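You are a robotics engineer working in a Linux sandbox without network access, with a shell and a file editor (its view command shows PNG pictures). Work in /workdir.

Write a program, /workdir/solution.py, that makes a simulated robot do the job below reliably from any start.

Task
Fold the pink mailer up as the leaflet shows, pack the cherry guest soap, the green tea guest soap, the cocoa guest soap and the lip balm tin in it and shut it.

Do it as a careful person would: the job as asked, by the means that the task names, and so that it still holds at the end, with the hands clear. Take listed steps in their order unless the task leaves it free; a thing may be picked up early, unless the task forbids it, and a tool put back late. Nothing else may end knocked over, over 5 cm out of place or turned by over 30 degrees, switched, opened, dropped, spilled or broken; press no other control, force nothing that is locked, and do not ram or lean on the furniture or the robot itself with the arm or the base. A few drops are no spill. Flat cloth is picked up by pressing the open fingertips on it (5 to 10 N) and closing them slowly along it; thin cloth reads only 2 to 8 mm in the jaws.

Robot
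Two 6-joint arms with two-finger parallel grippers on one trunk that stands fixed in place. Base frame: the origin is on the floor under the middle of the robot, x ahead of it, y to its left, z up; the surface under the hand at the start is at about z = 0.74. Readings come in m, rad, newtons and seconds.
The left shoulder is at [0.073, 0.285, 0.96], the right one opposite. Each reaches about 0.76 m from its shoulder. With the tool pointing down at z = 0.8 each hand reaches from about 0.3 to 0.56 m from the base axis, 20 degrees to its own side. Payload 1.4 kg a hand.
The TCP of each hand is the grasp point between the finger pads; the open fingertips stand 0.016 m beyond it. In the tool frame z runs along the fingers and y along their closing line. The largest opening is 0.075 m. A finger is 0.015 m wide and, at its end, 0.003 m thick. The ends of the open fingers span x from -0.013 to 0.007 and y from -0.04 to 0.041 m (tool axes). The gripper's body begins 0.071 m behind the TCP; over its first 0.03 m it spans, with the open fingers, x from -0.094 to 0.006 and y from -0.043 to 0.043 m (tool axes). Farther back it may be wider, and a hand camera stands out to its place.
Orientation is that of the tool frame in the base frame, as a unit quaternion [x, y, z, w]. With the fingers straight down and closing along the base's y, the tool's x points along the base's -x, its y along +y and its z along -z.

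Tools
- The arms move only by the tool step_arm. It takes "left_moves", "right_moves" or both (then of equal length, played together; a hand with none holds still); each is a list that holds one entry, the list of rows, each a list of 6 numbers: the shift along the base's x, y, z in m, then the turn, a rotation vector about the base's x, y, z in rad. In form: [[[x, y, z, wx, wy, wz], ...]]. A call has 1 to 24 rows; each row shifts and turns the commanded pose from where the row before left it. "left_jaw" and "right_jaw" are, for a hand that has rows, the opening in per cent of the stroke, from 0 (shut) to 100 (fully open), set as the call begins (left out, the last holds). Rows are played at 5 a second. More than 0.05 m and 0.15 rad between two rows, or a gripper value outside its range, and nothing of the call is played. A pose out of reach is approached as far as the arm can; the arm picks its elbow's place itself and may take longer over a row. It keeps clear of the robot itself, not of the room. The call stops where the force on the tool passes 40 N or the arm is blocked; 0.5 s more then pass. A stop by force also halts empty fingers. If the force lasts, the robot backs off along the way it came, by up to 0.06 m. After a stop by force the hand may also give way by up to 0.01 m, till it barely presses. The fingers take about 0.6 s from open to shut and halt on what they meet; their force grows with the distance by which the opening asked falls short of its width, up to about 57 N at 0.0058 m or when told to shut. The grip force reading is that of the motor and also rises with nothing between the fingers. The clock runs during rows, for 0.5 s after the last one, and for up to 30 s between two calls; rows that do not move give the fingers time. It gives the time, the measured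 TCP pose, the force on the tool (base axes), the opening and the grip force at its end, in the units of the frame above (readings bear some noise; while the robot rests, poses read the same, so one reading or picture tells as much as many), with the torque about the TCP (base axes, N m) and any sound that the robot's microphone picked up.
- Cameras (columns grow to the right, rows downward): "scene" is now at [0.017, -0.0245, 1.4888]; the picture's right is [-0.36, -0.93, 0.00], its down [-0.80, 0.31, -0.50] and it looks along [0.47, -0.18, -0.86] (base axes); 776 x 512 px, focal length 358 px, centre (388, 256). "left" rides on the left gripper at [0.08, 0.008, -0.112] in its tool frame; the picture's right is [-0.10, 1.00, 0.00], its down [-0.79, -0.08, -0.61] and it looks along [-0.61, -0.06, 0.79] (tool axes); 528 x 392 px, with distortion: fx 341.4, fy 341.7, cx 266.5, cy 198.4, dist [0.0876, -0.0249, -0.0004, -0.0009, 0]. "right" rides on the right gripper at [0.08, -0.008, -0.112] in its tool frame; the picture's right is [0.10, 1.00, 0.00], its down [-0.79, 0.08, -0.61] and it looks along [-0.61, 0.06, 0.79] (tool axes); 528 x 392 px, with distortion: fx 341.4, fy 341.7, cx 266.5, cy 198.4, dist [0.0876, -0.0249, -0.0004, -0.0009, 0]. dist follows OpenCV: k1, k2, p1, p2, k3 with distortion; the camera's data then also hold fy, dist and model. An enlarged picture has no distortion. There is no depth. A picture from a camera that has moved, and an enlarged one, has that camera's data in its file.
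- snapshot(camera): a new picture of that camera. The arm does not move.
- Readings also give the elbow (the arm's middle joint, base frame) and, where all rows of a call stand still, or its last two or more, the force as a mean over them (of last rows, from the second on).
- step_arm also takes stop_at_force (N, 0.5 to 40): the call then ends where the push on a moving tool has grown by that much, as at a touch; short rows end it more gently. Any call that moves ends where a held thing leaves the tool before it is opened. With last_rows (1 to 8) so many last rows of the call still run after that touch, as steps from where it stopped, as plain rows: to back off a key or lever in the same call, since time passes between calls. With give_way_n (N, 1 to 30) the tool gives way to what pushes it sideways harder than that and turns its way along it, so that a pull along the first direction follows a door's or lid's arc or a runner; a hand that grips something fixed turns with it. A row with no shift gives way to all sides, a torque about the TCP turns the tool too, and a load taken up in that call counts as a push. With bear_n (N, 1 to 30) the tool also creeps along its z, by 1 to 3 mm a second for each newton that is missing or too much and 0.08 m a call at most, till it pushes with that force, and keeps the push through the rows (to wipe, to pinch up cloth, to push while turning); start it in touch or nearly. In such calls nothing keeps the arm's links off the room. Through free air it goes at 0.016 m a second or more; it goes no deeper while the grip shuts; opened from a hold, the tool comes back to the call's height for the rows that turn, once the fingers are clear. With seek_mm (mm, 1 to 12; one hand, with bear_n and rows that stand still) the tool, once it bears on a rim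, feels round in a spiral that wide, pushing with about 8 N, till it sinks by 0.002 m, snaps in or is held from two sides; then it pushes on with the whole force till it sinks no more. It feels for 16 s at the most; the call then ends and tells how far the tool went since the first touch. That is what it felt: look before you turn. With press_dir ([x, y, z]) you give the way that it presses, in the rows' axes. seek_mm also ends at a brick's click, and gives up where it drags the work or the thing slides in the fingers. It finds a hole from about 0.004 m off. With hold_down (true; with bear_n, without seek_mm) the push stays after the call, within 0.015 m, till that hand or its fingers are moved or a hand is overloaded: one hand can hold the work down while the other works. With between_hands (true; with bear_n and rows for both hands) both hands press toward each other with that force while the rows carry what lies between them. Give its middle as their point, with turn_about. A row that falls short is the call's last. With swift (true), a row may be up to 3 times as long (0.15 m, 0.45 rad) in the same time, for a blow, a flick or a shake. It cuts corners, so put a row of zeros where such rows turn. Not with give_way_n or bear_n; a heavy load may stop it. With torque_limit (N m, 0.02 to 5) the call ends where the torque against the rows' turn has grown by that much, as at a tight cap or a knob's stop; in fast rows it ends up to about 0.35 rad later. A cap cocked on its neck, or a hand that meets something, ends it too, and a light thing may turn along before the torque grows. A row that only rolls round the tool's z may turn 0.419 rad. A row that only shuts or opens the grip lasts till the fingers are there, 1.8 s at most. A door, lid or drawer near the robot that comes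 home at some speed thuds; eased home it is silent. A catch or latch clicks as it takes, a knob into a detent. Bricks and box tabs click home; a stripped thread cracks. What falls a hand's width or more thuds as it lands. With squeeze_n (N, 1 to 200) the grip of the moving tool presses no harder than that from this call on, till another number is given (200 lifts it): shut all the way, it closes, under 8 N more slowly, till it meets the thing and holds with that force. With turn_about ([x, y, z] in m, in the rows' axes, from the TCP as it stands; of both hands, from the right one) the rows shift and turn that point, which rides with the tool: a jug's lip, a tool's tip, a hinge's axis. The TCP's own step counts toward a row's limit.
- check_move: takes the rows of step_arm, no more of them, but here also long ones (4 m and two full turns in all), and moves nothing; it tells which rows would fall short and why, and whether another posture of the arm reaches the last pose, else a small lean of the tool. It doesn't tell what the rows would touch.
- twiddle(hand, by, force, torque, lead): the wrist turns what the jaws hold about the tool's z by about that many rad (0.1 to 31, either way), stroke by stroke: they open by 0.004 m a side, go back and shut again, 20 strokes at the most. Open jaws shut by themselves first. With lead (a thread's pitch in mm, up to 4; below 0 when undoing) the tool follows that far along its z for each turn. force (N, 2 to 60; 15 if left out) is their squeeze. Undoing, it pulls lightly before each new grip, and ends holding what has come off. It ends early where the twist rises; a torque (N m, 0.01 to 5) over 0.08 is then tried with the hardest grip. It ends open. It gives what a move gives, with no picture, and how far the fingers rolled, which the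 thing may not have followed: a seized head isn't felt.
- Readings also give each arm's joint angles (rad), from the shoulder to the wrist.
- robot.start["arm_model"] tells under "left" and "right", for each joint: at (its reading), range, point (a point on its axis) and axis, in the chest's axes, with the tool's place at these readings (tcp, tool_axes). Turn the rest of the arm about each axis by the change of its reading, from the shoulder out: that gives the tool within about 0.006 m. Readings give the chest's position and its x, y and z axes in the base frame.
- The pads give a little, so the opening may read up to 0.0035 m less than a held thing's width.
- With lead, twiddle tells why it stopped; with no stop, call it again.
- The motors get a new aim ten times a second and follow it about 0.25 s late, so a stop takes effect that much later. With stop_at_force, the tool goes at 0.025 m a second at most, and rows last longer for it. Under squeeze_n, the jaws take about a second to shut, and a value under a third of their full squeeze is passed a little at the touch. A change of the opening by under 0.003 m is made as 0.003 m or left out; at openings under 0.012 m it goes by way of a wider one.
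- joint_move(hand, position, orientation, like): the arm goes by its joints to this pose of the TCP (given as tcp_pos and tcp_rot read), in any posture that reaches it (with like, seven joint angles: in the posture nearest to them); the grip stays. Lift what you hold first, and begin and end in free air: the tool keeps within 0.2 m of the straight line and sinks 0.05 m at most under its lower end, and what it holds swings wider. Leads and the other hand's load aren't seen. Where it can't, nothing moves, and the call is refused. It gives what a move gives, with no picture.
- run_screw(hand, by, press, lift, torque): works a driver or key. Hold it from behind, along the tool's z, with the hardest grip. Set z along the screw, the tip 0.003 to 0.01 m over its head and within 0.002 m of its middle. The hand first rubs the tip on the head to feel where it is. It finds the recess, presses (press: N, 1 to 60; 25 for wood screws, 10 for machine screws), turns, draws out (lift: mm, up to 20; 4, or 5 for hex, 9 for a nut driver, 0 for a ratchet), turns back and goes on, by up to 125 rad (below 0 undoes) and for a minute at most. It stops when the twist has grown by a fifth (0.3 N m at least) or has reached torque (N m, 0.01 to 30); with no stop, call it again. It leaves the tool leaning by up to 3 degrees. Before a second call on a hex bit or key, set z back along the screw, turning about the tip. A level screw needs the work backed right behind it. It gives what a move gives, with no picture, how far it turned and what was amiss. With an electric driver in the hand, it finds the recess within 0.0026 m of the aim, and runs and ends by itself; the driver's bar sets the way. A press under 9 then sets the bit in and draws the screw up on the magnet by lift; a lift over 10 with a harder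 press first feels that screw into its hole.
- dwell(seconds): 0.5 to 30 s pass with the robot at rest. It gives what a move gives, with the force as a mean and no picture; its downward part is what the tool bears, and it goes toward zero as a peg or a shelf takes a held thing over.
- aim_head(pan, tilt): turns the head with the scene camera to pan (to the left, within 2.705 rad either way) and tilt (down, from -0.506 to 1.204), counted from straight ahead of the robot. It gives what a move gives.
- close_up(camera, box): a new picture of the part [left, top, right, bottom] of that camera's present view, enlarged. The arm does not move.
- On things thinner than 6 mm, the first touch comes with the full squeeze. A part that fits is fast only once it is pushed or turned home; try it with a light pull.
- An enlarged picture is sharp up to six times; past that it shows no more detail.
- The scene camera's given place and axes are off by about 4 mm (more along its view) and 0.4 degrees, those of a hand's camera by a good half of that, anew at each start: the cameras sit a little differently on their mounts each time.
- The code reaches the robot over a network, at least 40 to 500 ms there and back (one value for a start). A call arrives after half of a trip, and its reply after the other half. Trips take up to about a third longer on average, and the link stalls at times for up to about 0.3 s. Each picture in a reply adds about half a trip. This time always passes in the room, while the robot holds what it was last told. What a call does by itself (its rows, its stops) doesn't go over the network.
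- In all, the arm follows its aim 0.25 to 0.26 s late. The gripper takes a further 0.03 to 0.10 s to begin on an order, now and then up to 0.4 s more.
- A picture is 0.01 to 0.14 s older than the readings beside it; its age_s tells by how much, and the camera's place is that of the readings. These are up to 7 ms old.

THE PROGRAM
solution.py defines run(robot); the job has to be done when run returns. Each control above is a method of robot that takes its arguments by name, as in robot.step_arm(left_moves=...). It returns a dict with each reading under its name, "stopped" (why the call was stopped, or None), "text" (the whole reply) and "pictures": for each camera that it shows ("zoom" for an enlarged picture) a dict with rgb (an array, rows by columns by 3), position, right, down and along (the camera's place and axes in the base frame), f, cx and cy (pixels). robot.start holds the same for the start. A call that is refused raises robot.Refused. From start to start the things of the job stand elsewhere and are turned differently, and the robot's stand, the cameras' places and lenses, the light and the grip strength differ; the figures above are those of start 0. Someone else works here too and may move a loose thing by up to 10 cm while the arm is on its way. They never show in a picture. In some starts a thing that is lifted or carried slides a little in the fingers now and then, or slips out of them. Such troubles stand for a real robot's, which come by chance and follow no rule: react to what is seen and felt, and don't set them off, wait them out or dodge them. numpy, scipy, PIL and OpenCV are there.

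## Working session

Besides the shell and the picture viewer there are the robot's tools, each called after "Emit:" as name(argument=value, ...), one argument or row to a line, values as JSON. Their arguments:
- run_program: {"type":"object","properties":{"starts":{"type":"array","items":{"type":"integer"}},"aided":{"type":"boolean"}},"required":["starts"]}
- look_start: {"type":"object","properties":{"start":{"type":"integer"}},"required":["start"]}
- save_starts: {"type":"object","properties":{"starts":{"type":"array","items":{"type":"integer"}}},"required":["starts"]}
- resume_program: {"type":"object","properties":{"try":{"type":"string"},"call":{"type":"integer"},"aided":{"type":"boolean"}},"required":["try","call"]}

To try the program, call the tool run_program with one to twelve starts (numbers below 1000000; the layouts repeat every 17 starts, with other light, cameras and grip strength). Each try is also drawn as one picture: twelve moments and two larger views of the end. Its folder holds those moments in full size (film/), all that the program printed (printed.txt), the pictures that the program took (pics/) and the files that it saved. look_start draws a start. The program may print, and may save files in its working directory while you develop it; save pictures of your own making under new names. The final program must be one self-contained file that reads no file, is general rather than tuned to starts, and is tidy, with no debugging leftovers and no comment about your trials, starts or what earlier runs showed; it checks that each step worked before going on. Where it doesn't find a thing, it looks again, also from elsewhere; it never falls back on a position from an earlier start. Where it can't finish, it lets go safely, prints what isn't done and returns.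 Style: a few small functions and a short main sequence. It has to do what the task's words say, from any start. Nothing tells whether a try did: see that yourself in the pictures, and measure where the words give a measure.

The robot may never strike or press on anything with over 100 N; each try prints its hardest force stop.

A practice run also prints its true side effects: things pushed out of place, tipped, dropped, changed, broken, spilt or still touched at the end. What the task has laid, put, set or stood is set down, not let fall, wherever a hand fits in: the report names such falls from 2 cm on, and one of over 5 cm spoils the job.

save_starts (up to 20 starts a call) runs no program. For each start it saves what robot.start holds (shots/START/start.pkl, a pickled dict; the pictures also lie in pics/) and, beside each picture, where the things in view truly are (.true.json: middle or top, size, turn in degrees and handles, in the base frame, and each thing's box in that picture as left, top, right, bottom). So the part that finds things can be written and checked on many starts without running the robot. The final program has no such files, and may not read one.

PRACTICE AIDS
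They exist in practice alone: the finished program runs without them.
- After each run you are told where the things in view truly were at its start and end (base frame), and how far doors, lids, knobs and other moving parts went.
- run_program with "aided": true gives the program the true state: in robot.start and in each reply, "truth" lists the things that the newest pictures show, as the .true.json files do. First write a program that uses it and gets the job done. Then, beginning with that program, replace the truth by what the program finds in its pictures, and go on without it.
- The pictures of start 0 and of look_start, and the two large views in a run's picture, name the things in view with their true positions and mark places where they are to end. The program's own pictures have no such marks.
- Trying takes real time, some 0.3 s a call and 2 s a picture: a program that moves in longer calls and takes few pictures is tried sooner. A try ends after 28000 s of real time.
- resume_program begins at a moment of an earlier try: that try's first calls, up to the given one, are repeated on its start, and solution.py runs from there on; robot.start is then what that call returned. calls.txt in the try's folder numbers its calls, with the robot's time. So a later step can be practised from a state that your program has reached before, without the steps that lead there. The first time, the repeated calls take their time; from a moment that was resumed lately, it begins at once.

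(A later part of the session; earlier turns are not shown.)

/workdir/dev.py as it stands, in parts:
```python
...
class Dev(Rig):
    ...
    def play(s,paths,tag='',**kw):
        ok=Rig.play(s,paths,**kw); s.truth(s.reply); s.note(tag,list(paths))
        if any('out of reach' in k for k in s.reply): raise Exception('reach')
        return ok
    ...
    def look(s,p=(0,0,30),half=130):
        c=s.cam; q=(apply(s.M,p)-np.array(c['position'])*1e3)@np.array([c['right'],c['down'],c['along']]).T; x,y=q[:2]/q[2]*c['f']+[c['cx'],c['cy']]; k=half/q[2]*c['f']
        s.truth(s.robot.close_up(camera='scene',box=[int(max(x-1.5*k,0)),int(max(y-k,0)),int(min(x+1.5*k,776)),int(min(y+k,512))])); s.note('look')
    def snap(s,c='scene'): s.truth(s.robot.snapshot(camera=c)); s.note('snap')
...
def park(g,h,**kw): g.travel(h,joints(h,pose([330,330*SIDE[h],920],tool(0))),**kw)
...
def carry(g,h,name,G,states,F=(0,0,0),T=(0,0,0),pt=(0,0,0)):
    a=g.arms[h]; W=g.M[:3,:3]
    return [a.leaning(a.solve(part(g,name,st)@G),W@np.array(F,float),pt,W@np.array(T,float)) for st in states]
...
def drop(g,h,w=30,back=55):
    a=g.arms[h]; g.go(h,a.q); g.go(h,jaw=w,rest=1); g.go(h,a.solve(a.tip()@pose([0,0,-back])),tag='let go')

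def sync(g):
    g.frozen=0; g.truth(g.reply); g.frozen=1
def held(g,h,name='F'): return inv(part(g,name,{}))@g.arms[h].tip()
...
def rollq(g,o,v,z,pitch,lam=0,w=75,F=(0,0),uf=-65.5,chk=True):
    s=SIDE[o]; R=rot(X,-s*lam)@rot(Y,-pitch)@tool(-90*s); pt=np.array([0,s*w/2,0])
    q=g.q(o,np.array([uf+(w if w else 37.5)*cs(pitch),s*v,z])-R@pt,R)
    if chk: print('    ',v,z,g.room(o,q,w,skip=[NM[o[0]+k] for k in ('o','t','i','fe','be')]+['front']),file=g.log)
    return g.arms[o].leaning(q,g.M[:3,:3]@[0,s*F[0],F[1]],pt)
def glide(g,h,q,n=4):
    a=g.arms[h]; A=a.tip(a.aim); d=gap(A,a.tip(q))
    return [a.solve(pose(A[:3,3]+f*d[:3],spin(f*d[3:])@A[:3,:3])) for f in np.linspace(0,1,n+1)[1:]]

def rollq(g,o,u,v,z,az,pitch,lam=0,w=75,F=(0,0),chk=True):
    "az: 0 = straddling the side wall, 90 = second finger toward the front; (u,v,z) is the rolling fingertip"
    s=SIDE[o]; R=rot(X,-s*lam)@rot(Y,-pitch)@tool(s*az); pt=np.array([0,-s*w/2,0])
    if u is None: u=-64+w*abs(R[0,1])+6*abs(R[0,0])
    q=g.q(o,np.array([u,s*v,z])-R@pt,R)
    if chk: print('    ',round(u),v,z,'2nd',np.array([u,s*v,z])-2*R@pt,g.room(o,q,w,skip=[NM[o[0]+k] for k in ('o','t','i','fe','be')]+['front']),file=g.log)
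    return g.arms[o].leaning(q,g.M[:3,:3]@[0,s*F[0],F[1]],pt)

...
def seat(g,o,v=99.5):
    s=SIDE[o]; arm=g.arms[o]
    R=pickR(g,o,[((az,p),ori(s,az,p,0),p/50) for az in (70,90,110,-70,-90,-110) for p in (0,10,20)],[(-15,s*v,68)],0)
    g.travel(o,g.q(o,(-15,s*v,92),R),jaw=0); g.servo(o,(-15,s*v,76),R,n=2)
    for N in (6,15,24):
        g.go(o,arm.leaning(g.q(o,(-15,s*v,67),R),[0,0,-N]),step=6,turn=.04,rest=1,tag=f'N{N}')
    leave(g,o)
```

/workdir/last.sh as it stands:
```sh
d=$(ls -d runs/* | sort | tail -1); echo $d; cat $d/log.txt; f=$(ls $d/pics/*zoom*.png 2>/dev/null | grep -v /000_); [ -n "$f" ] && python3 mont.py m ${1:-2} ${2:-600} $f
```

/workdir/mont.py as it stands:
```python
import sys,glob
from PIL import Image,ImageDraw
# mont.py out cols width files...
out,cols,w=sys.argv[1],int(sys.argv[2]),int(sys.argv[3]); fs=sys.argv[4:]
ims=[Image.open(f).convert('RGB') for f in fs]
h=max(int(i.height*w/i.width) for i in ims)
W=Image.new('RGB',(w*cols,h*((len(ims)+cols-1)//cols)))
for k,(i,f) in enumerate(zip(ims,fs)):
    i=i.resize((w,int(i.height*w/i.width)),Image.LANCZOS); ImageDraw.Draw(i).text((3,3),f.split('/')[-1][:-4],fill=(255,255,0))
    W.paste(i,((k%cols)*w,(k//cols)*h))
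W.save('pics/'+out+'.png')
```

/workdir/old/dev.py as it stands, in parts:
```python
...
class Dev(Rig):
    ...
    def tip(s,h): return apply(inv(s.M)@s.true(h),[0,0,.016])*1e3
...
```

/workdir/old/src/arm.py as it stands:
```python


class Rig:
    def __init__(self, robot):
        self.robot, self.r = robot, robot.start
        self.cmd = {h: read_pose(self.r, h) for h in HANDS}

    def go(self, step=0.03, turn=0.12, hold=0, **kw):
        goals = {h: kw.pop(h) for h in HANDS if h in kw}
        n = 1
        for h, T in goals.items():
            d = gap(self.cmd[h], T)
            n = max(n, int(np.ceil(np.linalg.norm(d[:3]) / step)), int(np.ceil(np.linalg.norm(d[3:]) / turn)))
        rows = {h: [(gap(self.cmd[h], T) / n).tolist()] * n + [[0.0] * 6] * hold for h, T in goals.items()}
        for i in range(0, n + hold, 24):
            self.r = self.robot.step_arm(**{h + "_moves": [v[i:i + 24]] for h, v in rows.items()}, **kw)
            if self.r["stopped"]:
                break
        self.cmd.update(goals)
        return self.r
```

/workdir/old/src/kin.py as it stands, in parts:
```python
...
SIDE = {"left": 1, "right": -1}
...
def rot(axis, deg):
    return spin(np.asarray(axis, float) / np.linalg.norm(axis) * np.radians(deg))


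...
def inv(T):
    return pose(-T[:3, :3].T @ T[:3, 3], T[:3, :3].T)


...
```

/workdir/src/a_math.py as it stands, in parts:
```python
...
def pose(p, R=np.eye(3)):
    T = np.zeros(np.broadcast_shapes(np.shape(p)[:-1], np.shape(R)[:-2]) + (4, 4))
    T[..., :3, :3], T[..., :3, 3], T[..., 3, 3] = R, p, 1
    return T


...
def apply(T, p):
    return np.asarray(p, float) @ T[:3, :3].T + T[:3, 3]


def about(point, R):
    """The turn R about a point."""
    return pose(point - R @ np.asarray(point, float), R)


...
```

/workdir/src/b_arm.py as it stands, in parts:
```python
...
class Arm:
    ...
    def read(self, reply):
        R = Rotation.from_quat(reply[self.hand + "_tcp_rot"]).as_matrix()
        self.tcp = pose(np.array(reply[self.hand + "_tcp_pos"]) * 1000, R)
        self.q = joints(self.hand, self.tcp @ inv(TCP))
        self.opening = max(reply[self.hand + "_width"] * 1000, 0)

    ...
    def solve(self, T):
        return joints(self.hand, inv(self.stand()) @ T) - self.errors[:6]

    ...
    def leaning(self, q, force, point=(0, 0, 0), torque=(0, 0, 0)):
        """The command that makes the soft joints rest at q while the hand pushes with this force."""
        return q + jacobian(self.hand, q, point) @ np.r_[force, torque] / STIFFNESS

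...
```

```bash
cd /workdir; sh last.sh
```

```text
runs/101_start14
174 snap   M([0.415, -0.097, 0.741], -110.0, 0)
   grip left F [-100.   30.] ang -40 flip 1 cost 0.0 [ 38.5 146.   48.1  25.2  99. ]
175  l[-65.   62.1  83.8] P[ 0.5 -1.2 -1.8] w40.0/0 
176  l[-64.4  30.1  45.5] P[ 0.7 -1.3 -2.8] w40.0/0 
177 grip l[-65.7  30.4  44. ] P[ 0.8 -1.3 -2.6] w2.5/59  M([0.417, -0.097, 0.742], -110.0, 0)
178 press l[-67.4  31.4  41.7] P[-0.   0.1 -9.3] w2.5/59  M([0.416, -0.097, 0.742], -110.0, 0)
   sweep right cost 1.4 0.5s 
       lean 40 to 80 x142 [ 29.1  80.4  41.   25.8 166.8] 
       lean 40 to 80 x142 [ 30.5  88.1  41.4  17.5 159.4] 
       lean 40 to 80 x142 [ 32.9 102.2  42.   18.1 138.1] 
       lean 40 to 80 x142 [ 32.9 107.6  43.9  14.2 118.1] 
       lean 40 to 80 x142 [ 31.4 104.8  45.3  14.4 106.2]
179  r[ -44.4 -160.3   57.8] P[-0.1 -2.   2.4] 
180  r[ -40.4 -138.6   32.8] P[ 0.5  2.2 -1.8] 
181 front r[-38.5 -75.2  35.6] P[-0.5  3.7 -2.4] rfe=144.6
182 off r[ -31.6 -124.5   90. ] P[-1.  -5.9  5. ] rfe=72.7
   sweep right cost 1.9 0.5s 
       lean 60 to 60 x158 [ 28.2  71.   39.3  26.4 200.6] 
       lean 60 to 60 x158 [ 26.8  68.3  39.2  17.5 190.7] 
       lean 60 to 60 x158 [ 24.7  66.6  39.1  18.1 165.8] 
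       lean 60 to 60 x158 [ 26.4  78.3  41.1  10.6 148. ] 
       lean 60 to 60 x150 [ 29.   83.   42.1  11.1 133.4]
183  r[  27.8 -166.3   48.6] P[ 0.7 -0.9  1.9] 
184  r[  36.2 -141.7   30.8] P[ 1.9  2.9 -0.9] 
185 back r[ 36.9 -73.4  37.7] P[1.1 0.9 0.3] rbe=139.7 ro=13.6 B=90.2
186 off r[  14.2 -126.6   84.5] P[-1.7 -3.5  2. ] rbe=80.3
187 look  
188 roll l[-64.9  41.2  56.5] P[-0.4  0.9  0.4] w2.5/59 F=86.9 M([0.418, -0.095, 0.76], -110.0, 10)
   sweep right cost 5.9 0.3s 
       lean 50 to 80 x167 [ 34.3  22.7  34.6   6.  254.2] 
       lean 50 to 80 x167 [ 34.3  28.3  56.3   9.6 247.9] 
       lean 50 to 80 x176 [ 34.6  27.2  77.4  10.9 237.9] 
       lean 50 to 80 x176 [ 35.8  51.  103.5  11.2 211.6] 
       lean 50 to 80 x176 [ 36.7  68.1 116.1  18.8 180. ]
189  r[ -22.9 -242.7   50.3] P[-1.3 -3.1  2. ] ri=-1 rt=-1.3 ro=7.1 M([0.417, -0.095, 0.76], -110.0, 10)
190  r[ -18.9 -210.7   23.5] P[-0.2 -0.1 -0.1] 
191 down l[-69.6  31.4  41.6] P[  0.1   0.2 -12.6] w2.5/60 ri=3.4 rt=3.8 lo=89.5 ro=18.4 rbe=72.8 M([0.415, -0.097, 0.742], -110.0, 0)
192 up l[-68.8  30.8  42.1] P[  0.7  -1.5 -14.2] w2.5/59 r[ -20.  -203.8   39.5] P[-1.2 -1.8  2.8] ri=8.6 rt=9.5 ro=19.6
193 up l[-69.7  30.8  42.1] P[  0.7  -1.6 -14. ] w2.5/59 r[ -18.7 -194.5   60.2] P[-0.8  0.1  1.3] ri=12.4 F=85.7 rt=13.9 ro=24.3 rfe=74.1 rbe=74 M([0.415, -0.097, 0.741], -110.0, 0)
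194 up l[-70.2  30.7  41.8] P[  0.6  -1.6 -13.5] w2.5/59 r[ -18.6 -165.7   85.4] P[-0.2  2.6  0.1] ri=13.2 F=85.2 rt=45.9 ro=27.9 rfe=75.4 rbe=74.8
195 up l[-69.7  30.6  41.8] P[  0.5  -1.8 -13.5] w2.5/58 r[ -20.4 -128.1  100.8] P[-0.1  1.9 -1.6] ri=5.5 F=85.9 rt=44.3 rfe=84.6 ro=55.6 M([0.415, -0.097, 0.742], -110.0, 0)
196 look  
```

```bash
cd /workdir; for r in 073 080 090 091 092 098; do echo "== $r"; tail -n +3 runs/${r}_start14/solution.py; done; echo; cat runs/080_start14/log.txt | cut -c1-220
```

```text
== 073
    g=Dev(robot,14,('072_start14',91)); o='left'; h='right'; arm=g.arms[o]; s=SIDE[o]; sync(g)
    G=held(g,h)
    ears(g,o,G); g.look((0,0,70),190); sync(g); G=held(g,h)
    lift_flap(g,o,G); sync(g); G=held(g,h)
    P=lambda *k,**kw:sideq(g,o,-15,*k,**kw)
    H=lambda F,f=0,N=10:carry(g,h,'F',G,[{'F':F}],F=[0,s*f,-N])
    g.play({o:[P(125,100,15,F=(-2,0))],h:H(80,2)},step=15)
    g.play({o:[P(110,103,5,F=(-3,0))],h:H(91,3)},step=15)
    g.go(o,P(112,103,0,75),jaw=75)
    for v,z,F in ((90,103,(-4,0)),(72,95,(-3,-2)),(64,86,(-1,-3))):
        g.play({o:[P(v,z,0,75,F)],h:H(91,-F[0])},step=10)
    g.look((0,0,70),190)
== 080
    g=Dev(robot,14,('073_start14',108)); o='left'; h='right'; arm=g.arms[o]; s=SIDE[o]; sync(g); a=g.arms[h]
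    G=held(g,h); P=lambda *k,**kw:rollq(g,o,*k,**kw)
    H=lambda F,f=0,N=10:carry(g,h,'F',G,[{'F':F}],F=[0,s*f,-N])
    g.go(o,*glide(g,o,P(-40,135,98,78,26,30,0)),tag='turn')
    g.play({o:[P(-6,112,102,78,26,20,75,(-2,0))],h:H(90,2)},left_jaw=100,step=10); g.look((0,40,70),170)
    for u,v,z,F in ((-5,92,103,(-3,-1)),(-2,73,88,(-2,-4)),(None,66,84,(-1,-5))):
        g.play({o:[P(u,v,z,78,26,15,75,F)],h:H(91,-F[0])},step=10)
    g.look((0,40,70),170)
    g.go(h,a.q); g.go(h,jaw=20,rest=1); T=a.tip(); g.go(h,a.solve(pose(part(g,'F',{})[:3,0]*-50)@T),tag='let go'); g.snap(); sync(g)
    n='rbe'; B0=g.angles['back']; e0=g.angles[NM[n]]
    Gs=[grip((64+hh,-s*(99.8+r)),180+s*an,f) for hh,r in ((22,30),(28,36),(18,38)) for an in range(-70,71,7) for f in (1,-1)]
    sts=[{'B':B0,n:e0},{'B':76,n:e0},{'B':92,n:e0}]
    G=choose_grip(g,h,n,Gs,sts,skip=('ro','rt','ri','B','rfe'),w=30,back=45)
    take(g,h,n,G,w=30,back=45)
    g.go(h,*carry(g,h,n,G,sts[1:],F=[0,0,-4],T=[0,-100,0]),tag='erect'); g.angles.update(back=90)
    g.look((0,0,70),170)
    for v,z,p,l,w,F in ((64,80,26,12,70,(-1,-5)),(58,69,22,6,66,(0,-4)),(54,50,14,0,60,(1,-4)),(60,42,10,0,58,(2,-4))):
        g.go(o,P(None,v,z,78,p,l,w,F),step=8,jaw=w)
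    g.look((0,60,70),150)
    u=-10
    g.go(o,P(u,62,41,70,5,0,75,(2,-4)),jaw=75,step=8)
    g.go(o,*[P(u,64,40,az,0,0,75,(2,-3)) for az in (55,40,25,10,0)],tag='straddle'); g.look((0,60,70),150)
== 090
    g=Dev(robot,14,('080_start14',128)); o='left'; h='right'; arm=g.arms[o]; s=SIDE[o]; sync(g); a=g.arms[h]
    P=lambda *k,**kw:rollq(g,o,*k,chk=False,**kw)
    def S(): T=inv(g.M)@arm.tip(); print('        ',[g.seen.get('left '+k) for k in ('outer','top','inner')],'palm',apply(T,[6,0,-87]),'pitch',np.degrees(np.arccos(-T[2,2])).round(1),file=g.log)
    g.press(h,[0,0,-11],step=8)
    g.go(o,P(-18,64,43,72,12,0,75,(0,-1)),jaw=75,step=8); S()
    g.go(o,*[P(u,64,44,az,p,0,75,(0,-1)) for u,az,p in ((-18,55,16),(-18,40,20),(-18,25,24),(-18,10,28),(-18,0,30))],tag='straddle'); S(); sync(g)
    g.go(o,*[P(u,62,47,0,p,0,75,(0,0)) for u,p in ((5,40),(28,50))],tag='slide'); S(); sync(g)
    for v,z,w in ((64,36,62),(70,30,46),(79,27,31)):
        g.go(o,P(26,v,z,0,50,0,w,(0,-1)),jaw=w,step=6); S()
    sync(g)
    g.go(o,P(24,95,26,0,50,0,10,(0,0)),jaw=5,step=6,rest=3,tag='shut'); S()
    g.go(o,jaw=8.3,rest=5,tag='ease'); S()
    q0=arm.q; T0=arm.tip()
    for dz,N in ((6,5),(10,9),(13,13),(15,16)):
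        g.go(o,arm.leaning(arm.solve(pose([0,0,-dz])@T0),[0,0,-N],[6,0,-87]),step=4,turn=.03,rest=1,tag=f'N{N}'); S()
        if g.angles['left top']>87: break
    g.go(o,arm.q); g.go(o,jaw=30,rest=3,tag='open');  g.snap()
    g.go(o,arm.solve(pose([0,0,70])@arm.tip()),tag='up'); g.snap()
== 091
    g=Dev(robot,14,('090_start14',132)); o='left'; h='right'; arm=g.arms[o]; s=SIDE[o]; sync(g); a=g.arms[h]
    P=lambda *k,**kw:rollq(g,o,*k,chk=False,**kw)
    def S(): T=inv(g.M)@arm.tip(); print('        ',[g.seen.get('left '+k) for k in ('outer','top','inner')],'palm',apply(T,[6,0,-87]),'pitch',np.degrees(np.arccos(-T[2,2])).round(1),file=g.log)
    for v,z,w in ((60,38,66),(64,31,56),(70,26,44),(77,23,33),(77,23,33)):
        g.go(o,P(24,v,z,0,50,0,w)+(arm.aim-arm.q),jaw=w,step=8); S()
    sync(g)
    g.go(o,P(24,95,23,0,50,0,10)+(arm.aim-arm.q)*.5,jaw=5,step=6,rest=3,tag='shut'); S()
    g.go(o,arm.q,jaw=8.3,rest=5,tag='ease'); S()
    q0=arm.q; T0=arm.tip()
    for dz,N in ((6,5),(10,9),(13,13),(15,16)):
        g.go(o,arm.leaning(arm.solve(pose([0,0,-dz])@T0),[0,0,-N],[6,0,-60]),step=4,turn=.03,rest=1,tag=f'N{N}'); S()
        if g.angles['left top']>87: break
    g.go(o,arm.q); g.go(o,jaw=30,rest=3,tag='open');  g.snap()
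    g.go(o,arm.solve(pose([0,0,70])@arm.tip()),tag='up'); g.snap()
== 092
    g=Dev(robot,14,('091_start14',137)); o='left'; h='right'; arm=g.arms[o]; s=SIDE[o]; sync(g); a=g.arms[h]
    P=lambda *k,**kw:rollq(g,o,*k,chk=False,**kw)
    def S(): T=inv(g.M)@arm.tip(); print('        ',[g.seen.get('left '+k) for k in ('outer','top','inner')],'palm',apply(T,[6,0,-87]),'pitch',np.degrees(np.arccos(-T[2,2])).round(1),file=g.log)
    g.go(o,P(22,95,21,0,50,0,10)+(arm.aim-arm.q)*.5,jaw=12,step=6,rest=3,tag='shut'); S()
    g.go(o,arm.q,jaw=8.5,rest=5,tag='ease'); S()
    q0=arm.q; T0=arm.tip()
    for dz,N in ((4,4),(8,8),(12,12),(14,15)):
        g.go(o,arm.leaning(arm.solve(pose([0,0,-dz])@T0),[0,0,-N],[6,0,-70]),step=4,turn=.03,rest=1,tag=f'N{N}'); S()
        if g.angles['left top']>87: break
    g.go(o,arm.q); g.go(o,jaw=30,rest=3,tag='open');  g.snap()
    g.go(o,arm.solve(pose([0,0,70])@arm.tip()),tag='up'); g.snap()
== 098
    g=Dev(robot,14,('097_start14',153)); o='left'; h='right'; arm=g.arms[o]; s=SIDE[o]; sync(g); a=g.arms[h]
    def S(): T=inv(g.M)@arm.tip(); print('        ',[g.seen.get('left '+k) for k in ('outer','top','inner')],'palm',apply(T,[6,0,-87]),'pitch',np.degrees(np.arccos(-T[2,2])).round(1),g.reply['left_force'],file=g.log)
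    q0=arm.q; T0=arm.tip()
    for Fp,Ft in ((14,4),(24,9),(34,14),(44,20),(54,27),(64,35)):
        q=arm.solve(about(T0[:3,3],rot(g.M[:3,1],-3))@T0)
        g.go(o,arm.leaning(q,[0,0,-Fp],[6,0,-87])+arm.leaning(q,[0,0,Ft])-q,step=4,turn=.03,rest=1,tag=f'N{Fp}'); S()
        if g.angles['left top']>87: break
    g.go(o,arm.q); g.go(o,jaw=30,rest=3,tag='open');  g.snap()
    g.go(o,arm.solve(pose([0,0,70])@arm.tip()),tag='up'); g.snap()

     -40 135 98 2nd [-40. 135.  98.] [ 26.4 193.3 105.9 101.1 168.9]
109 turn l[-38.2 139.   93.1] P[ 1.  -1.4 -0.9] li=4.7 lt=5.4 lfe=81.3 lo=69.4 lbe=77 M([0.41, -0.102, 0.741], -110.0, 0)
     -6 112 102 2nd [-71.9 115.7  66.4] [ 25.1 171.5  84.3  91.8 120.3]
110  l[-43.6 110.3  80.1] P[ 0.1 -1.2 -0.9] w74.7/0 r[-62.4 -73.3  35.9] P[-1.3 -2.6 -0. ] w2.5/59 rfe=51.9 lfe=89.5 lo=89.1 F=87.7 ro=6.7 lbe=89.2 M([0.413, -0.1, 0.741], -109.0, 0)
111 look  
     -5 92 103 2nd [-70.9  98.7  67.9] [ 23.2 162.5  89.3  91.5  94.6]
112  l[-37.7  92.4  82.5] P[-0.4 -2.1 -1.8] w74.7/1 r[-61.7 -73.   36.3] P[-1.1 -1.1 -1.1] w2.5/59 li=13.2 lt=18.6 lfe=90.1 lo=90.4 F=88.8 ro=5.1 lbe=93.2
     -2 73 88 2nd [-67.9  79.7  52.9] [ 20.7 151.3  74.3  73.4  70.8]
113  l[-39.1  76.8  69.1] P[ 0.  -2.2 -4.4] w74.8/1 r[-61.2 -73.2  36. ] P[-0.8 -0.9 -3.2] w2.5/59 li=15.8 lt=42.7 F=89.3 ro=4.6 lbe=99.8
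     3 66 84 2nd [-62.9  72.7  48.9] [ 20.  151.3  70.3  68.5  62.1]
114  l[-39.2  74.3  63.2] P[ 0.8 -2.  -6.7] w74.8/1 r[-61.  -73.5  35.8] P[-1.  -2.4 -2.2] w2.5/59 li=26.1 lt=41.3 lbe=101
115 look  
116  r[-61.3 -71.9  36.8] P[ 0.2  0.1 -0.7] w2.5/59 lt=41.7
117  r[-62.1 -72.8  36.2] P[ 0.3  0.3 -1. ] w20.6/0 F=82.5 ro=13.1 lbe=101.4
118 let go r[-69.5 -74.4  81.8] P[-0.2 -1.   1.8] w20.6/0 lt=42.3 M([0.413, -0.101, 0.741], -109.0, 0)
119 snap  li=26.6
   grip right rbe [  92.  -135.8] ang 124 flip 1 cost 0.7 [ 15.8  62.3  11.   11.4 146.5]
120  r[  39.3 -146.    79.6] P[ 0.1  0.8 -1.3] w30.4/0 li=27.1
121  r[  49.9 -123.6   41.7] P[ 0.9  1.5 -2.3] w30.4/0 lt=42.7
122 grip r[  50.1 -123.3   41.7] P[ 0.9  1.2 -1.9] w2.1/59 rbe=54.1 ro=13.5 M([0.413, -0.1, 0.742], -109.0, 0)
123 erect r[  34.3 -122.2   28.7] P[ 1.5  0.  -3.3] w2.1/59 rbe=55.9 ro=4.7 li=29.4 lt=48.9 F=81.8 M([0.415, -0.1, 0.742], -107.0, 0)
124 look  lo=90 M([0.414, -0.1, 0.741], -107.0, 0)
     -1 64 80 2nd [-62.9  72.   47.6] [ 19.3 146.5  71.   59.7 136.9]
125  l[-43.9  71.   54.5] P[-0.3 -0.6 -4. ] w70.1/1 lt=54.7 F=82.4
     -3 58 69 2nd [-62.8  69.1  43.5] [ 19.7 143.7  71.5  54.3 116.7]
126  l[-45.3  71.8  51.2] P[ 1.  -1.  -5.1] w66.0/0 li=32 lt=65.2 lo=90.4 F=82.9 M([0.415, -0.1, 0.741], -107.0, 0)
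     -6 54 50 2nd [-62.8  66.5  35.8] [ 19.5 147.6  67.   34.3  92.1]
127  l[-45.4  70.7  39.8] P[ 0.1  0.5 -3.1] w60.1/0 li=35.5 lt=87.7 F=84.2
     -7 60 42 2nd [-62.8  72.1  32.1] [ 20.5 156.   64.1  21.1  92.1]
128  l[-45.3  74.1  34.2] P[-0.6  1.4 -0.9] w57.1/0 lfe=89.4 li=38.6 lt=94.7 lo=88.7 F=85.2
129 look  
     -10 62 41 2nd [-80.2  87.7  34.9] [ 29.8 152.   67.5   8.8 107.7]
130  l[-50.6  81.   33. ] P[-1.1  1.9  0.2] w75.0/0 li=40.6
     -10 64 40 2nd [-71.4 107.   40. ] [ 31.1 157.5  73.  -17.1 128.1]
     -10 64 40 2nd [-58.2 121.5  40. ] [ 27.7 156.4  73.  -18.3 150.2]
     -10 64 40 2nd [-41.7 132.   40. ] [ 23.5 161.4  73.  -14.2 147.8]
     -10 64 40 2nd [-23.  137.9  40. ] [ 13.6 172.1  73.  -18.7 145.8]
     -10 64 40 2nd [-10. 139.  40.] [  4.  182.1  73.  -10.9 144.7]
131 straddle l[ -9.  113.6  38.6] P[-0.1  1.  -4.7] w75.0/0 rbe=43.9 ro=3.5 lt=91.2 li=35.1 lo=87.8 lbe=89.4 M([0.439, -0.097, 0.741], -119.0, 0)
132 look  
```

View /workdir/pics/m.png

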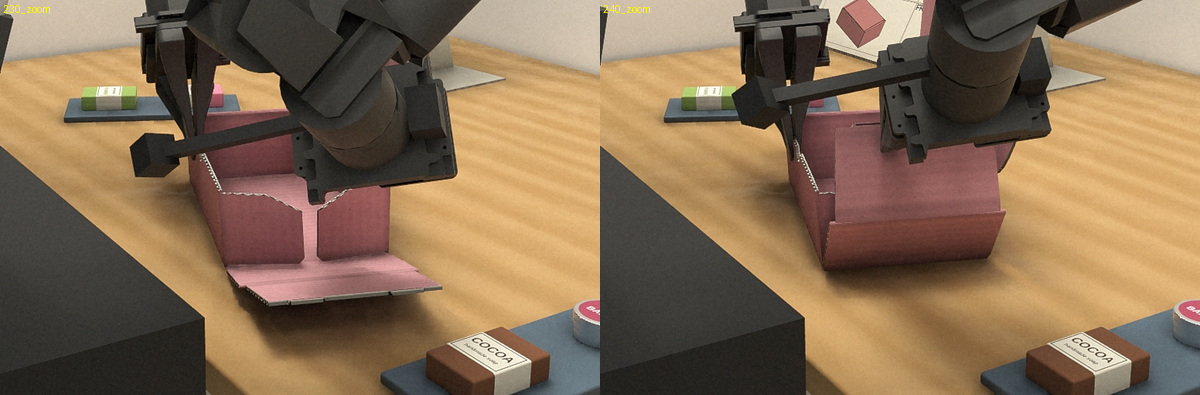

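```bash
cd /workdir
cat > solution.py <<'E'
exec(open('/workdir/dev.py').read())
def run(robot):
    g=Dev(robot,14,('101_start14',196)); h='left'; o='right'; arm=g.arms[o]; s=SIDE[o]; sync(g); G=held(g,h); F=g.angles['front']
    P=lambda *k,**kw:rollq(g,o,*k,**kw)
    def S(): T=inv(g.M)@arm.tip(); print('        ',[g.seen.get(o+' '+k) for k in ('outer','top','inner')],'palm',apply(T,[6,0,-87]),'pitch',np.degrees(np.arccos(-T[2,2])).round(1),file=g.log)
    H=lambda f=0,N=11:carry(g,h,'F',G,[{'F':F}],F=[0,s*f,-N])
    g.go(o,*glide(g,o,P(10,150,90,0,40,20,0)),tag='turn'); S()
    g.go(o,P(10,135,55,0,40,15,0)); g.go(o,P(10,106,52,0,40,15,0,(-3,0)),step=12,tag='wall'); S()
    g.go(o,P(10,112,100,0,45,10,0,(-1,0)),step=15); S()
    g.go(o,P(10,112,102,0,45,5,75),jaw=75); S(); g.look((0,-60,70),170)
    for v,z,f in ((92,103,(-3,-1)),(73,90,(-2,-3)),(62,80,(-1,-4)),(54,65,(0,-3)),(54,50,(0,-2))):
        g.play({o:[P(20,v,z,0,48,0,75,f)],h:H(-f[0])},step=10); S()
    g.look((0,-60,70),170)
    for v,z,w in ((60,38,66),(64,31,56),(70,26,44),(77,23,33),(77,23,33)):
        g.go(o,P(24,v,z,0,50,0,w,chk=False)+(arm.aim-arm.q),jaw=w,step=8); S()
    sync(g)
    g.go(o,P(22,95,21,0,50,0,10,chk=False)+(arm.aim-arm.q)*.5,jaw=12,step=6,rest=3,tag='near'); S()
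    g.go(o,arm.q,jaw=0,rest=4,tag='shut'); S()
    T0=arm.tip()
    for Fp,Ft in ((14,4),(24,9),(34,14),(44,20),(54,27),(64,35)):
        q=arm.solve(about(T0[:3,3],rot(g.M[:3,1],-3))@T0)
        g.go(o,arm.leaning(q,[0,0,-Fp],[6,0,-87])+arm.leaning(q,[0,0,Ft])-q,step=4,turn=.03,rest=1,tag=f'N{Fp}'); S()
        if g.angles[o+' top']>87: break
    g.go(o,arm.q); g.go(o,jaw=30,rest=3,tag='open')
    g.go(o,arm.solve(pose([0,0,70])@arm.tip()),tag='up'); g.snap()
E
```

```text
(no output)
```

Emit:
resume_program(
  try="runs/101_start14",
  call=196,
  aided=true,
)

```text
start 14: the program ran to its end; ended at 334 s after 29 calls; force stops 0; side effects: mailer front is still touched; picture: runs/102_start14/film.png
truly, at the start (base frame, m): pink mailer middle [0.412, -0.109, 0.741], turned -109.0 degrees; cherry guest soap middle [0.509, 0.232, 0.757], turned 64.0 degrees; pink mailer inside top [0.416, -0.11, 0.743], turned -109.0 degrees; green tea guest soap middle [0.419, 0.276, 0.757], turned 64.0 degrees; cocoa guest soap middle [0.371, -0.4, 0.757], turned -90.0 degrees; lip balm tin middle [0.471, -0.4, 0.757], turned -90.0 degrees; pink mailer right outer wall middle [0.367, -0.236, 0.741], turned to 0.0 degrees (shut 90.0, open 0.0); pink mailer right wall top middle [0.356, -0.269, 0.741], turned to 0.0 degrees (shut 90.0, open 0.0); pink mailer right inner wall middle [0.344, -0.302, 0.741], turned to 0.0 degrees (shut 90.0, open 0.0); pink mailer right back ear middle [0.458, -0.261, 0.741], turned to 0.0 degrees (shut 90.0, open 0.0); pink mailer right front ear middle [0.28, -0.199, 0.741], turned to -0.0 degrees (shut 90.0, open 0.0); sample board middle [0.421, -0.4, 0.744], turned -90.0 degrees; pink mailer back wall middle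 [0.502, -0.14, 0.741], turned to -0.0 degrees (shut 90.0, open 0.0); pink mailer front wall middle [0.322, -0.077, 0.741], turned to 0.0 degrees (shut 90.0, open 0.0); pink mailer right lid wing middle [0.554, -0.281, 0.741], turned to 0.0 degrees (shut 90.0, open 0.0); pink mailer left front ear middle [0.365, 0.044, 0.741], turned to -0.0 degrees (shut 90.0, open 0.0)
truly, at the end (base frame, m): pink mailer middle [0.419, -0.093, 0.745], turned -109.0 degrees; cherry guest soap middle [0.509, 0.233, 0.757], turned 66.0 degrees; pink mailer inside top [0.423, -0.094, 0.747], turned -109.0 degrees; green tea guest soap middle [0.419, 0.276, 0.757], turned 64.0 degrees; cocoa guest soap middle [0.371, -0.4, 0.757], turned -90.0 degrees; lip balm tin middle [0.471, -0.4, 0.757], turned -90.0 degrees; pink mailer right wall top middle [0.384, -0.187, 0.809], turned to 76.8 degrees (shut 90.0, open 0.0); pink mailer front wall middle [0.357, -0.072, 0.773], turned to 89.5 degrees (shut 90.0, open 0.0); pink mailer right inner wall middle [0.387, -0.183, 0.778], turned to 102.4 degrees (shut 90.0, open 0.0); pink mailer right outer wall middle [0.384, -0.19, 0.777], turned to 89.7 degrees (shut 90.0, open 0.0); pink mailer left front ear middle [0.416, 0.014, 0.773], turned to 89.6 degrees (shut 90.0, open 0.0); pink mailer right back ear middle [0.42, -0.199, 0.778], turned to 89.6 degrees (shut 90.0, open 0.0); pink mailer right lid wing middle [0.442, -0.223, 0.875], turned to 1.3 degrees (shut 90.0, open 0.0); pink mailer right front ear middle [0.352, -0.176, 0.773], turned to 89.6 degrees (shut 90.0, open 0.0); pink mailer left wall top middle [0.448, 0.003, 0.808], turned to 91.2 degrees (shut 90.0, open 0.0); pink mailer left inner wall middle [0.449, -0.001,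 0.777], turned to 88.2 degrees (shut 90.0, open 0.0)
truly, parts that move: pink mailer right outer wall turns from 90 (shut) to 0 (open) degrees: 0 at the start, 0 to 90.4 on the way, 89.7 at the end; pink mailer right wall top turns from 90 (shut) to 0 (open) degrees: 0 at the start, -1.3 to 98.1 on the way, 76.8 at the end; pink mailer right inner wall turns from 90 (shut) to 0 (open) degrees: 0 at the start, -1 to 111.2 on the way, 102.4 at the end; pink mailer right back ear turns from 90 (shut) to 0 (open) degrees: 0 at the start, 0 to 139.7 on the way, 89.6 at the end; pink mailer right front ear turns from 90 (shut) to 0 (open) degrees: -0 at the start, -0 to 144.6 on the way, 89.6 at the end; pink mailer back wall turns from 90 (shut) to 0 (open) degrees: -0 at the start, -0 to 90.2 on the way, 86.6 at the end; pink mailer front wall turns from 90 (shut) to 0 (open) degrees: 0 at the start, 0 to 89.7 on the way, 89.5 at the end; pink mailer right lid wing turns from 90 (shut) to 0 (open) degrees: 0 at the start, 0 to 1.3 on the way, 1.3 at the end
```

```bash
cd /workdir; sh last.sh | cut -c1-210
```

```text
runs/102_start14
     10 150 90 2nd [  10. -150.   90.] [ 21.3  45.  112.   46.6 147.4]
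197 turn r[   9.  -152.3   87.7] P[ 3.3  2.5 -5. ] ri=3 rt=35.2 ro=48.5 rfe=83.4 rbe=83.8 M([0.415, -0.097, 0.742], -110.0, 0)
         [48.5, 35.2, 3.0] palm [ -50.4 -173.4  147.9] pitch 42.9
     10 135 55 2nd [  10. -135.   55.] [ 22.7  48.7  78.2  24.9 124.3]
198  r[  10.3 -148.5   56. ] P[ 4.5  4.8 -8.8] ri=4.5 rt=51.7 ro=46 M([0.415, -0.097, 0.741], -110.0, 0)
     10 106 52 2nd [  10. -106.   52.] [26.9 58.9 75.2 24.3 96. ]
199 wall r[ 22.2 -96.2  72. ] P[  7.1   8.3 -14.7] rt=43.4 ri=1.5 F=86.8 ro=87.4 rbe=89.3 rfe=89.3 M([0.421, -0.091, 0.741], -107.0, 0)
         [87.4, 43.4, 1.5] palm [ -42.1 -114.2  128.1] pitch 46.3
     10 112 100 2nd [  10. -112.  100.] [ 29.5  57.5 116.9  42.8  96.1]
200  r[   7.7 -109.2   97. ] P[-1.7 -0.7  3.7] rt=31.8 ro=72.7 rfe=87.6 rbe=87.6 M([0.42, -0.091, 0.742], -107.0, 0)
         [72.7, 31.8, 1.5] palm [ -57.2 -120.1  154.2] pitch 45.3
     10 112 102 2nd [  10.  -186.7   95.5] [ 26.5  45.9 116.1  40.6 107.9]
201  r[  11.8 -144.   100.6] P[ 3.2  0.7 -4.9] w75.0/0 rt=33.4 ro=73.7
         [73.7, 33.4, 1.8] palm [ -54.  -149.1  157.7] pitch 45.2
202 look  ro=73.2
     20 92 103 2nd [  20. -167.  103.] [ 32.1  60.5 112.2  32.2  84. ]
203  r[  14.3 -120.4  102.5] P[0.1 0.5 1.1] w74.8/0 l[-67.   33.7  42.5] P[  0.4  -4.2 -11.7] w2.5/58 ri=2.7 rt=37.4 ro=83.5 rfe=88.8
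         [83.5, 37.4, 2.7] palm [ -53.4 -124.9  157.3] pitch 47.1
     20 73 90 2nd [  20. -148.   90.] [34.4 65.7 99.2 32.1 65.6]
204  r[  13.  -108.1   85.8] P[ 0.1  0.4 -0.8] w74.8/0 l[-66.9  34.   42.2] P[  0.2  -3.1 -11.4] w2.5/59 rt=52.2 ri=6.2 ro=90.4 rfe=90 rbe=90 M([0.42, -0.091, 0.741], -107.0, 0)
         [90.4, 52.2, 6.2] palm [ -54.1 -110.1  141.4] pitch 46.5
     20 62 80 2nd [  20. -137.   80.] [35.7 69.6 89.2 32.  57.4]
205  r[  13.3 -104.3   74.4] P[-1.5 -0.2 -0. ] w75.0/0 l[-66.8  34.4  41.8] P[  0.2  -2.1 -11.3] w2.5/59 rt=71.9 ri=9.6
         [90.4, 71.9, 9.6] palm [ -54.  -104.5  129.8] pitch 46.6
     20 54 65 2nd [  20. -129.   65.] [36.3 72.5 74.2 31.9 55.5]
206  r[ 15.  -94.5  62.3] P[ 0.5 -0.5 -2.2] w75.0/0 l[-67.1  35.3  41.5] P[  0.2  -1.2 -11.3] w2.5/59 rt=94.3 ro=86.7 rfe=89.2 rbe=89.2
         [86.7, 94.3, 9.6] palm [-52.6 -94.5 117.3] pitch 46.9
     20 54 50 2nd [  20. -129.   50.] [35.5 72.5 59.2 30.6 62.5]
207  r[ 21.5 -84.5  56. ] P[ 1.5 -0.7 -3.9] w75.0/0 l[-67.1  35.3  41.5] P[  0.2  -1.2 -11.3] w2.5/59 rt=93.5 ri=14.7 ro=86
         [86.0, 93.5, 14.7] palm [-47.7 -86.2 109.1] pitch 48.5
208 look  
209  r[ 27.  -86.1  40.7] P[ 0.3 -1.6 -2.1] w66.1/1 rt=89.6 ri=37.5 ro=87.2
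         [87.2, 89.6, 37.5] palm [-43.8 -87.4  91.6] pitch 50.4
210  r[ 25.2 -91.2  31.5] P[-0.1 -1.8 -2. ] w56.3/1 ro=88.7 ri=44.6 rt=98 M([0.42, -0.092, 0.741], -108.0, 0)
         [88.7, 98.0, 44.6] palm [-45.6 -91.5  82.5] pitch 50.3
211  r[ 23.7 -92.1  28.1] P[ 1.3 -1.5 -4.1] w44.4/1 ri=52.9 M([0.419, -0.092, 0.741], -108.0, 0)
         [88.8, 98.1, 52.9] palm [-47.  -92.3  79.2] pitch 50.2
212  r[ 21.6 -93.1  21.3] P[ 3.6 -1.1 -7. ] w33.4/1 ri=62.8 M([0.418, -0.093, 0.741], -109.0, 0)
         [89.1, 98.1, 62.8] palm [-48.7 -92.8  73. ] pitch 49.7
213  r[ 21.8 -93.2  20.9] P[ 3.7 -1.4 -7.2] w33.6/1  M([0.418, -0.093, 0.742], -109.0, 0)
         [89.1, 98.1, 62.8] palm [-48.5 -93.7  72.5] pitch 49.8
214 near r[ 19.4 -99.9  21.2] P[ 4.  -0.4 -6. ] w13.3/10 ri=104.3 ro=90.1 rbe=89.7 rt=70.2 rfe=89.7 M([0.419, -0.093, 0.741], -109.0, 0)
         [90.1, 70.2, 104.3] palm [-50.8 -99.5  72.8] pitch 49.7
215 shut r[ 18.5 -99.8  21.5] P[ 1.4  0.2 -2.2] w8.5/36 ri=111.2 rt=68.8
         [90.0, 68.8, 111.2] palm [-51.9 -99.4  73. ] pitch 49.9
216 N14 r[  17.3 -100.6   23.6] P[ 2.7  0.  -5.5] w8.5/35 F=88.3 M([0.419, -0.093, 0.744], -109.0, 2)
         [90.2, 69.0, 111.0] palm [-55.3 -99.7  71.9] pitch 52.5
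217 N24 r[  17.2 -101.1   24. ] P[ 3.8 -0.4 -8.1] w8.5/36 F=88.7
         [90.3, 69.1, 110.9] palm [ -55.8 -100.1   71.7] pitch 52.9
218 N34 r[  17.6 -102.2   24.3] P[ 4.  -0.8 -9. ] w8.5/35 ri=110.7 rt=69.3 M([0.419, -0.093, 0.744], -109.0, 3)
         [90.3, 69.3, 110.7] palm [ -55.6 -100.9   71.7] pitch 53.2
219 N44 r[  17.9 -103.    24.8] P[  4.8  -1.2 -10.1] w8.7/35 ri=110 rt=70 M([0.419, -0.093, 0.745], -109.0, 3)
         [90.3, 70.0, 110.0] palm [ -55.7 -101.2   71.6] pitch 53.6
220 N54 r[  18.1 -103.2   25.3] P[  5.8  -1.6 -10.2] w8.7/36 ri=108.8 rt=71.3 F=89.3
         [90.4, 71.3, 108.8] palm [ -55.8 -101.3   71.5] pitch 54.0
221 N64 r[  18.2 -103.4   25.9] P[  7.7  -1.8 -11. ] w8.9/36 ri=105.7 rt=74.5 M([0.419, -0.093, 0.746], -109.0, 4)
         [90.4, 74.5, 105.7] palm [ -56.3 -101.    71.2] pitch 54.8
222  r[ 17.5 -99.8  26.6] P[ 1.4 -0.3 -1.5] w8.9/36 ri=105.3 rt=74.9 F=89.7
223 open r[ 18.1 -99.6  27.2] P[ 0.9 -0.3 -0.9] w29.8/0 ri=102.4 rt=76.7 M([0.419, -0.093, 0.745], -109.0, 3)
224 up r[  16.5 -102.    89.5] P[-2.4 -0.4  2.4] w29.8/0 
225 snap  
```

```bash
cd /workdir
cat > solution.py <<'E'
exec(open('/workdir/dev.py').read())
def run(robot):
    g=Dev(robot,14,('102_start14',206)); h='left'; o='right'; arm=g.arms[o]; s=SIDE[o]; sync(g); G=held(g,h); F=g.angles['front']
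    P=lambda *k,**kw:rollq(g,o,*k,**kw)
    def S(): T=inv(g.M)@arm.tip(); print('        ',[g.seen.get(o+' '+k) for k in ('outer','top','inner')],'palm',apply(T,[6,0,-87]),'pitch',np.degrees(np.arccos(-T[2,2])).round(1),g.reply[o+'_force'],file=g.log)
    g.go(o,P(40,54,52,0,50,0,75,(0,-2)),step=10); S()
    for v,z,w in ((60,38,66),(64,31,56),(70,26,44),(77,23,33)):
        g.go(o,P(42,v,z,0,50,0,w,chk=False)+(arm.aim-arm.q),jaw=w,step=8); S()
    sync(g)
    g.go(o,P(42,95,21,0,50,0,10)+(arm.aim-arm.q)*.5,jaw=0,step=6,rest=4,tag='shut'); S()
    T0=arm.tip()
    for Fp,Ft in ((20,5),(35,10),(48,17),(58,24),(66,31)):
        q=arm.solve(about(T0[:3,3],rot(g.M[:3,1],-2))@T0)
        g.go(o,arm.leaning(q,[0,0,-Fp],[6,0,-87])+arm.leaning(q,[0,0,Ft])-q,step=4,turn=.03,rest=1,tag=f'N{Fp}'); S()
        if g.angles[o+' top']>87: break
    g.go(o,arm.q); g.go(o,jaw=30,rest=3,tag='open')
    g.go(o,arm.solve(pose([0,0,70])@arm.tip()),tag='up'); g.snap(); sync(g)
    seat(g,o)
    drop(g,h); park(g,o); park(g,h); g.look((0,0,90),200)
E
```

```text
(no output)
```

Emit:
resume_program(
  try="runs/102_start14",
  call=206,
  aided=true,
)

```text
start 14: the program ran to its end; ended at 356 s after 28 calls; force stops 0; side effects: none; picture: runs/103_start14/film.png
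truly, at the start (base frame, m): pink mailer middle [0.412, -0.109, 0.741], turned -109.0 degrees; cherry guest soap middle [0.509, 0.232, 0.757], turned 64.0 degrees; pink mailer inside top [0.416, -0.11, 0.743], turned -109.0 degrees; green tea guest soap middle [0.419, 0.276, 0.757], turned 64.0 degrees; cocoa guest soap middle [0.371, -0.4, 0.757], turned -90.0 degrees; lip balm tin middle [0.471, -0.4, 0.757], turned -90.0 degrees; pink mailer right outer wall middle [0.367, -0.236, 0.741], turned to 0.0 degrees (shut 90.0, open 0.0); pink mailer right wall top middle [0.356, -0.269, 0.741], turned to 0.0 degrees (shut 90.0, open 0.0); pink mailer right inner wall middle [0.344, -0.302, 0.741], turned to 0.0 degrees (shut 90.0, open 0.0); pink mailer right back ear middle [0.458, -0.261, 0.741], turned to 0.0 degrees (shut 90.0, open 0.0); pink mailer right front ear middle [0.28, -0.199, 0.741], turned to -0.0 degrees (shut 90.0, open 0.0); sample board middle [0.421, -0.4, 0.744], turned -90.0 degrees; pink mailer back wall middle [0.502, -0.14, 0.741], turned to -0.0 degrees (shut 90.0, open 0.0); pink mailer front wall middle [0.322, -0.077, 0.741], turned to 0.0 degrees (shut 90.0, open 0.0); pink mailer right lid wing middle [0.554, -0.281, 0.741], turned to 0.0 degrees (shut 90.0, open 0.0); pink mailer left front ear middle [0.365, 0.044, 0.741], turned to -0.0 degrees (shut 90.0, open 0.0)
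truly, at the end (base frame, m): pink mailer middle [0.42, -0.092, 0.741], turned -109.0 degrees; cherry guest soap middle [0.509, 0.233, 0.757], turned 66.0 degrees; pink mailer inside top [0.423, -0.093, 0.743], turned -109.0 degrees; green tea guest soap middle [0.419, 0.276, 0.757], turned 64.0 degrees; cocoa guest soap middle [0.371, -0.4, 0.757], turned -90.0 degrees; lip balm tin middle [0.471, -0.4, 0.757], turned -90.0 degrees; pink mailer right lid wing middle [0.449, -0.223, 0.868], turned to 1.3 degrees (shut 90.0, open 0.0); pink mailer right wall top middle [0.373, -0.23, 0.791], turned to 52.3 degrees (shut 90.0, open 0.0); pink mailer right inner wall middle [0.383, -0.201, 0.802], turned to 66.4 degrees (shut 90.0, open 0.0); pink mailer right outer wall middle [0.38, -0.21, 0.765], turned to 47.2 degrees (shut 90.0, open 0.0); sample board middle [0.421, -0.4, 0.744], turned -90.0 degrees; pink mailer right front ear middle [0.352, -0.177, 0.773], turned to 84.1 degrees (shut 90.0, open 0.0); pink mailer right back ear middle [0.422, -0.201, 0.773], turned to 84.3 degrees (shut 90.0, open 0.0); order board middle [0.464, 0.254, 0.744], turned 64.0 degrees; pink mailer tuck flap middle [0.49, -0.116, 0.957], turned to 0.0 degrees (shut 90.0, open 0.0); pink mailer lid middle [0.486, -0.114, 0.867], turned to -0.1 degrees (shut 90.0, open 0.0)
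truly, parts that move: pink mailer right outer wall turns from 90 (shut) to 0 (open) degrees: 0 at the start, 0 to 90.4 on the way, 47.2 at the end; pink mailer right wall top turns from 90 (shut) to 0 (open) degrees: 0 at the start, 0 to 98.1 on the way, 52.3 at the end; pink mailer right inner wall turns from 90 (shut) to 0 (open) degrees: 0 at the start, 0 to 112 on the way, 66.4 at the end; pink mailer right back ear turns from 90 (shut) to 0 (open) degrees: 0 at the start, 0 to 90 on the way, 84.3 at the end; pink mailer right front ear turns from 90 (shut) to 0 (open) degrees: -0 at the start, -0 to 90 on the way, 84.1 at the end; pink mailer back wall turns from 90 (shut) to 0 (open) degrees: -0 at the start, -0 to 87.3 on the way, 87.3 at the end; pink mailer front wall turns from 90 (shut) to 0 (open) degrees: 0 at the start, 0 to 87.1 on the way, 87.1 at the end; pink mailer right lid wing turns from 90 (shut) to 0 (open) degrees: 0 at the start, 0 to 1.3 on the way, 1.3 at the end
```

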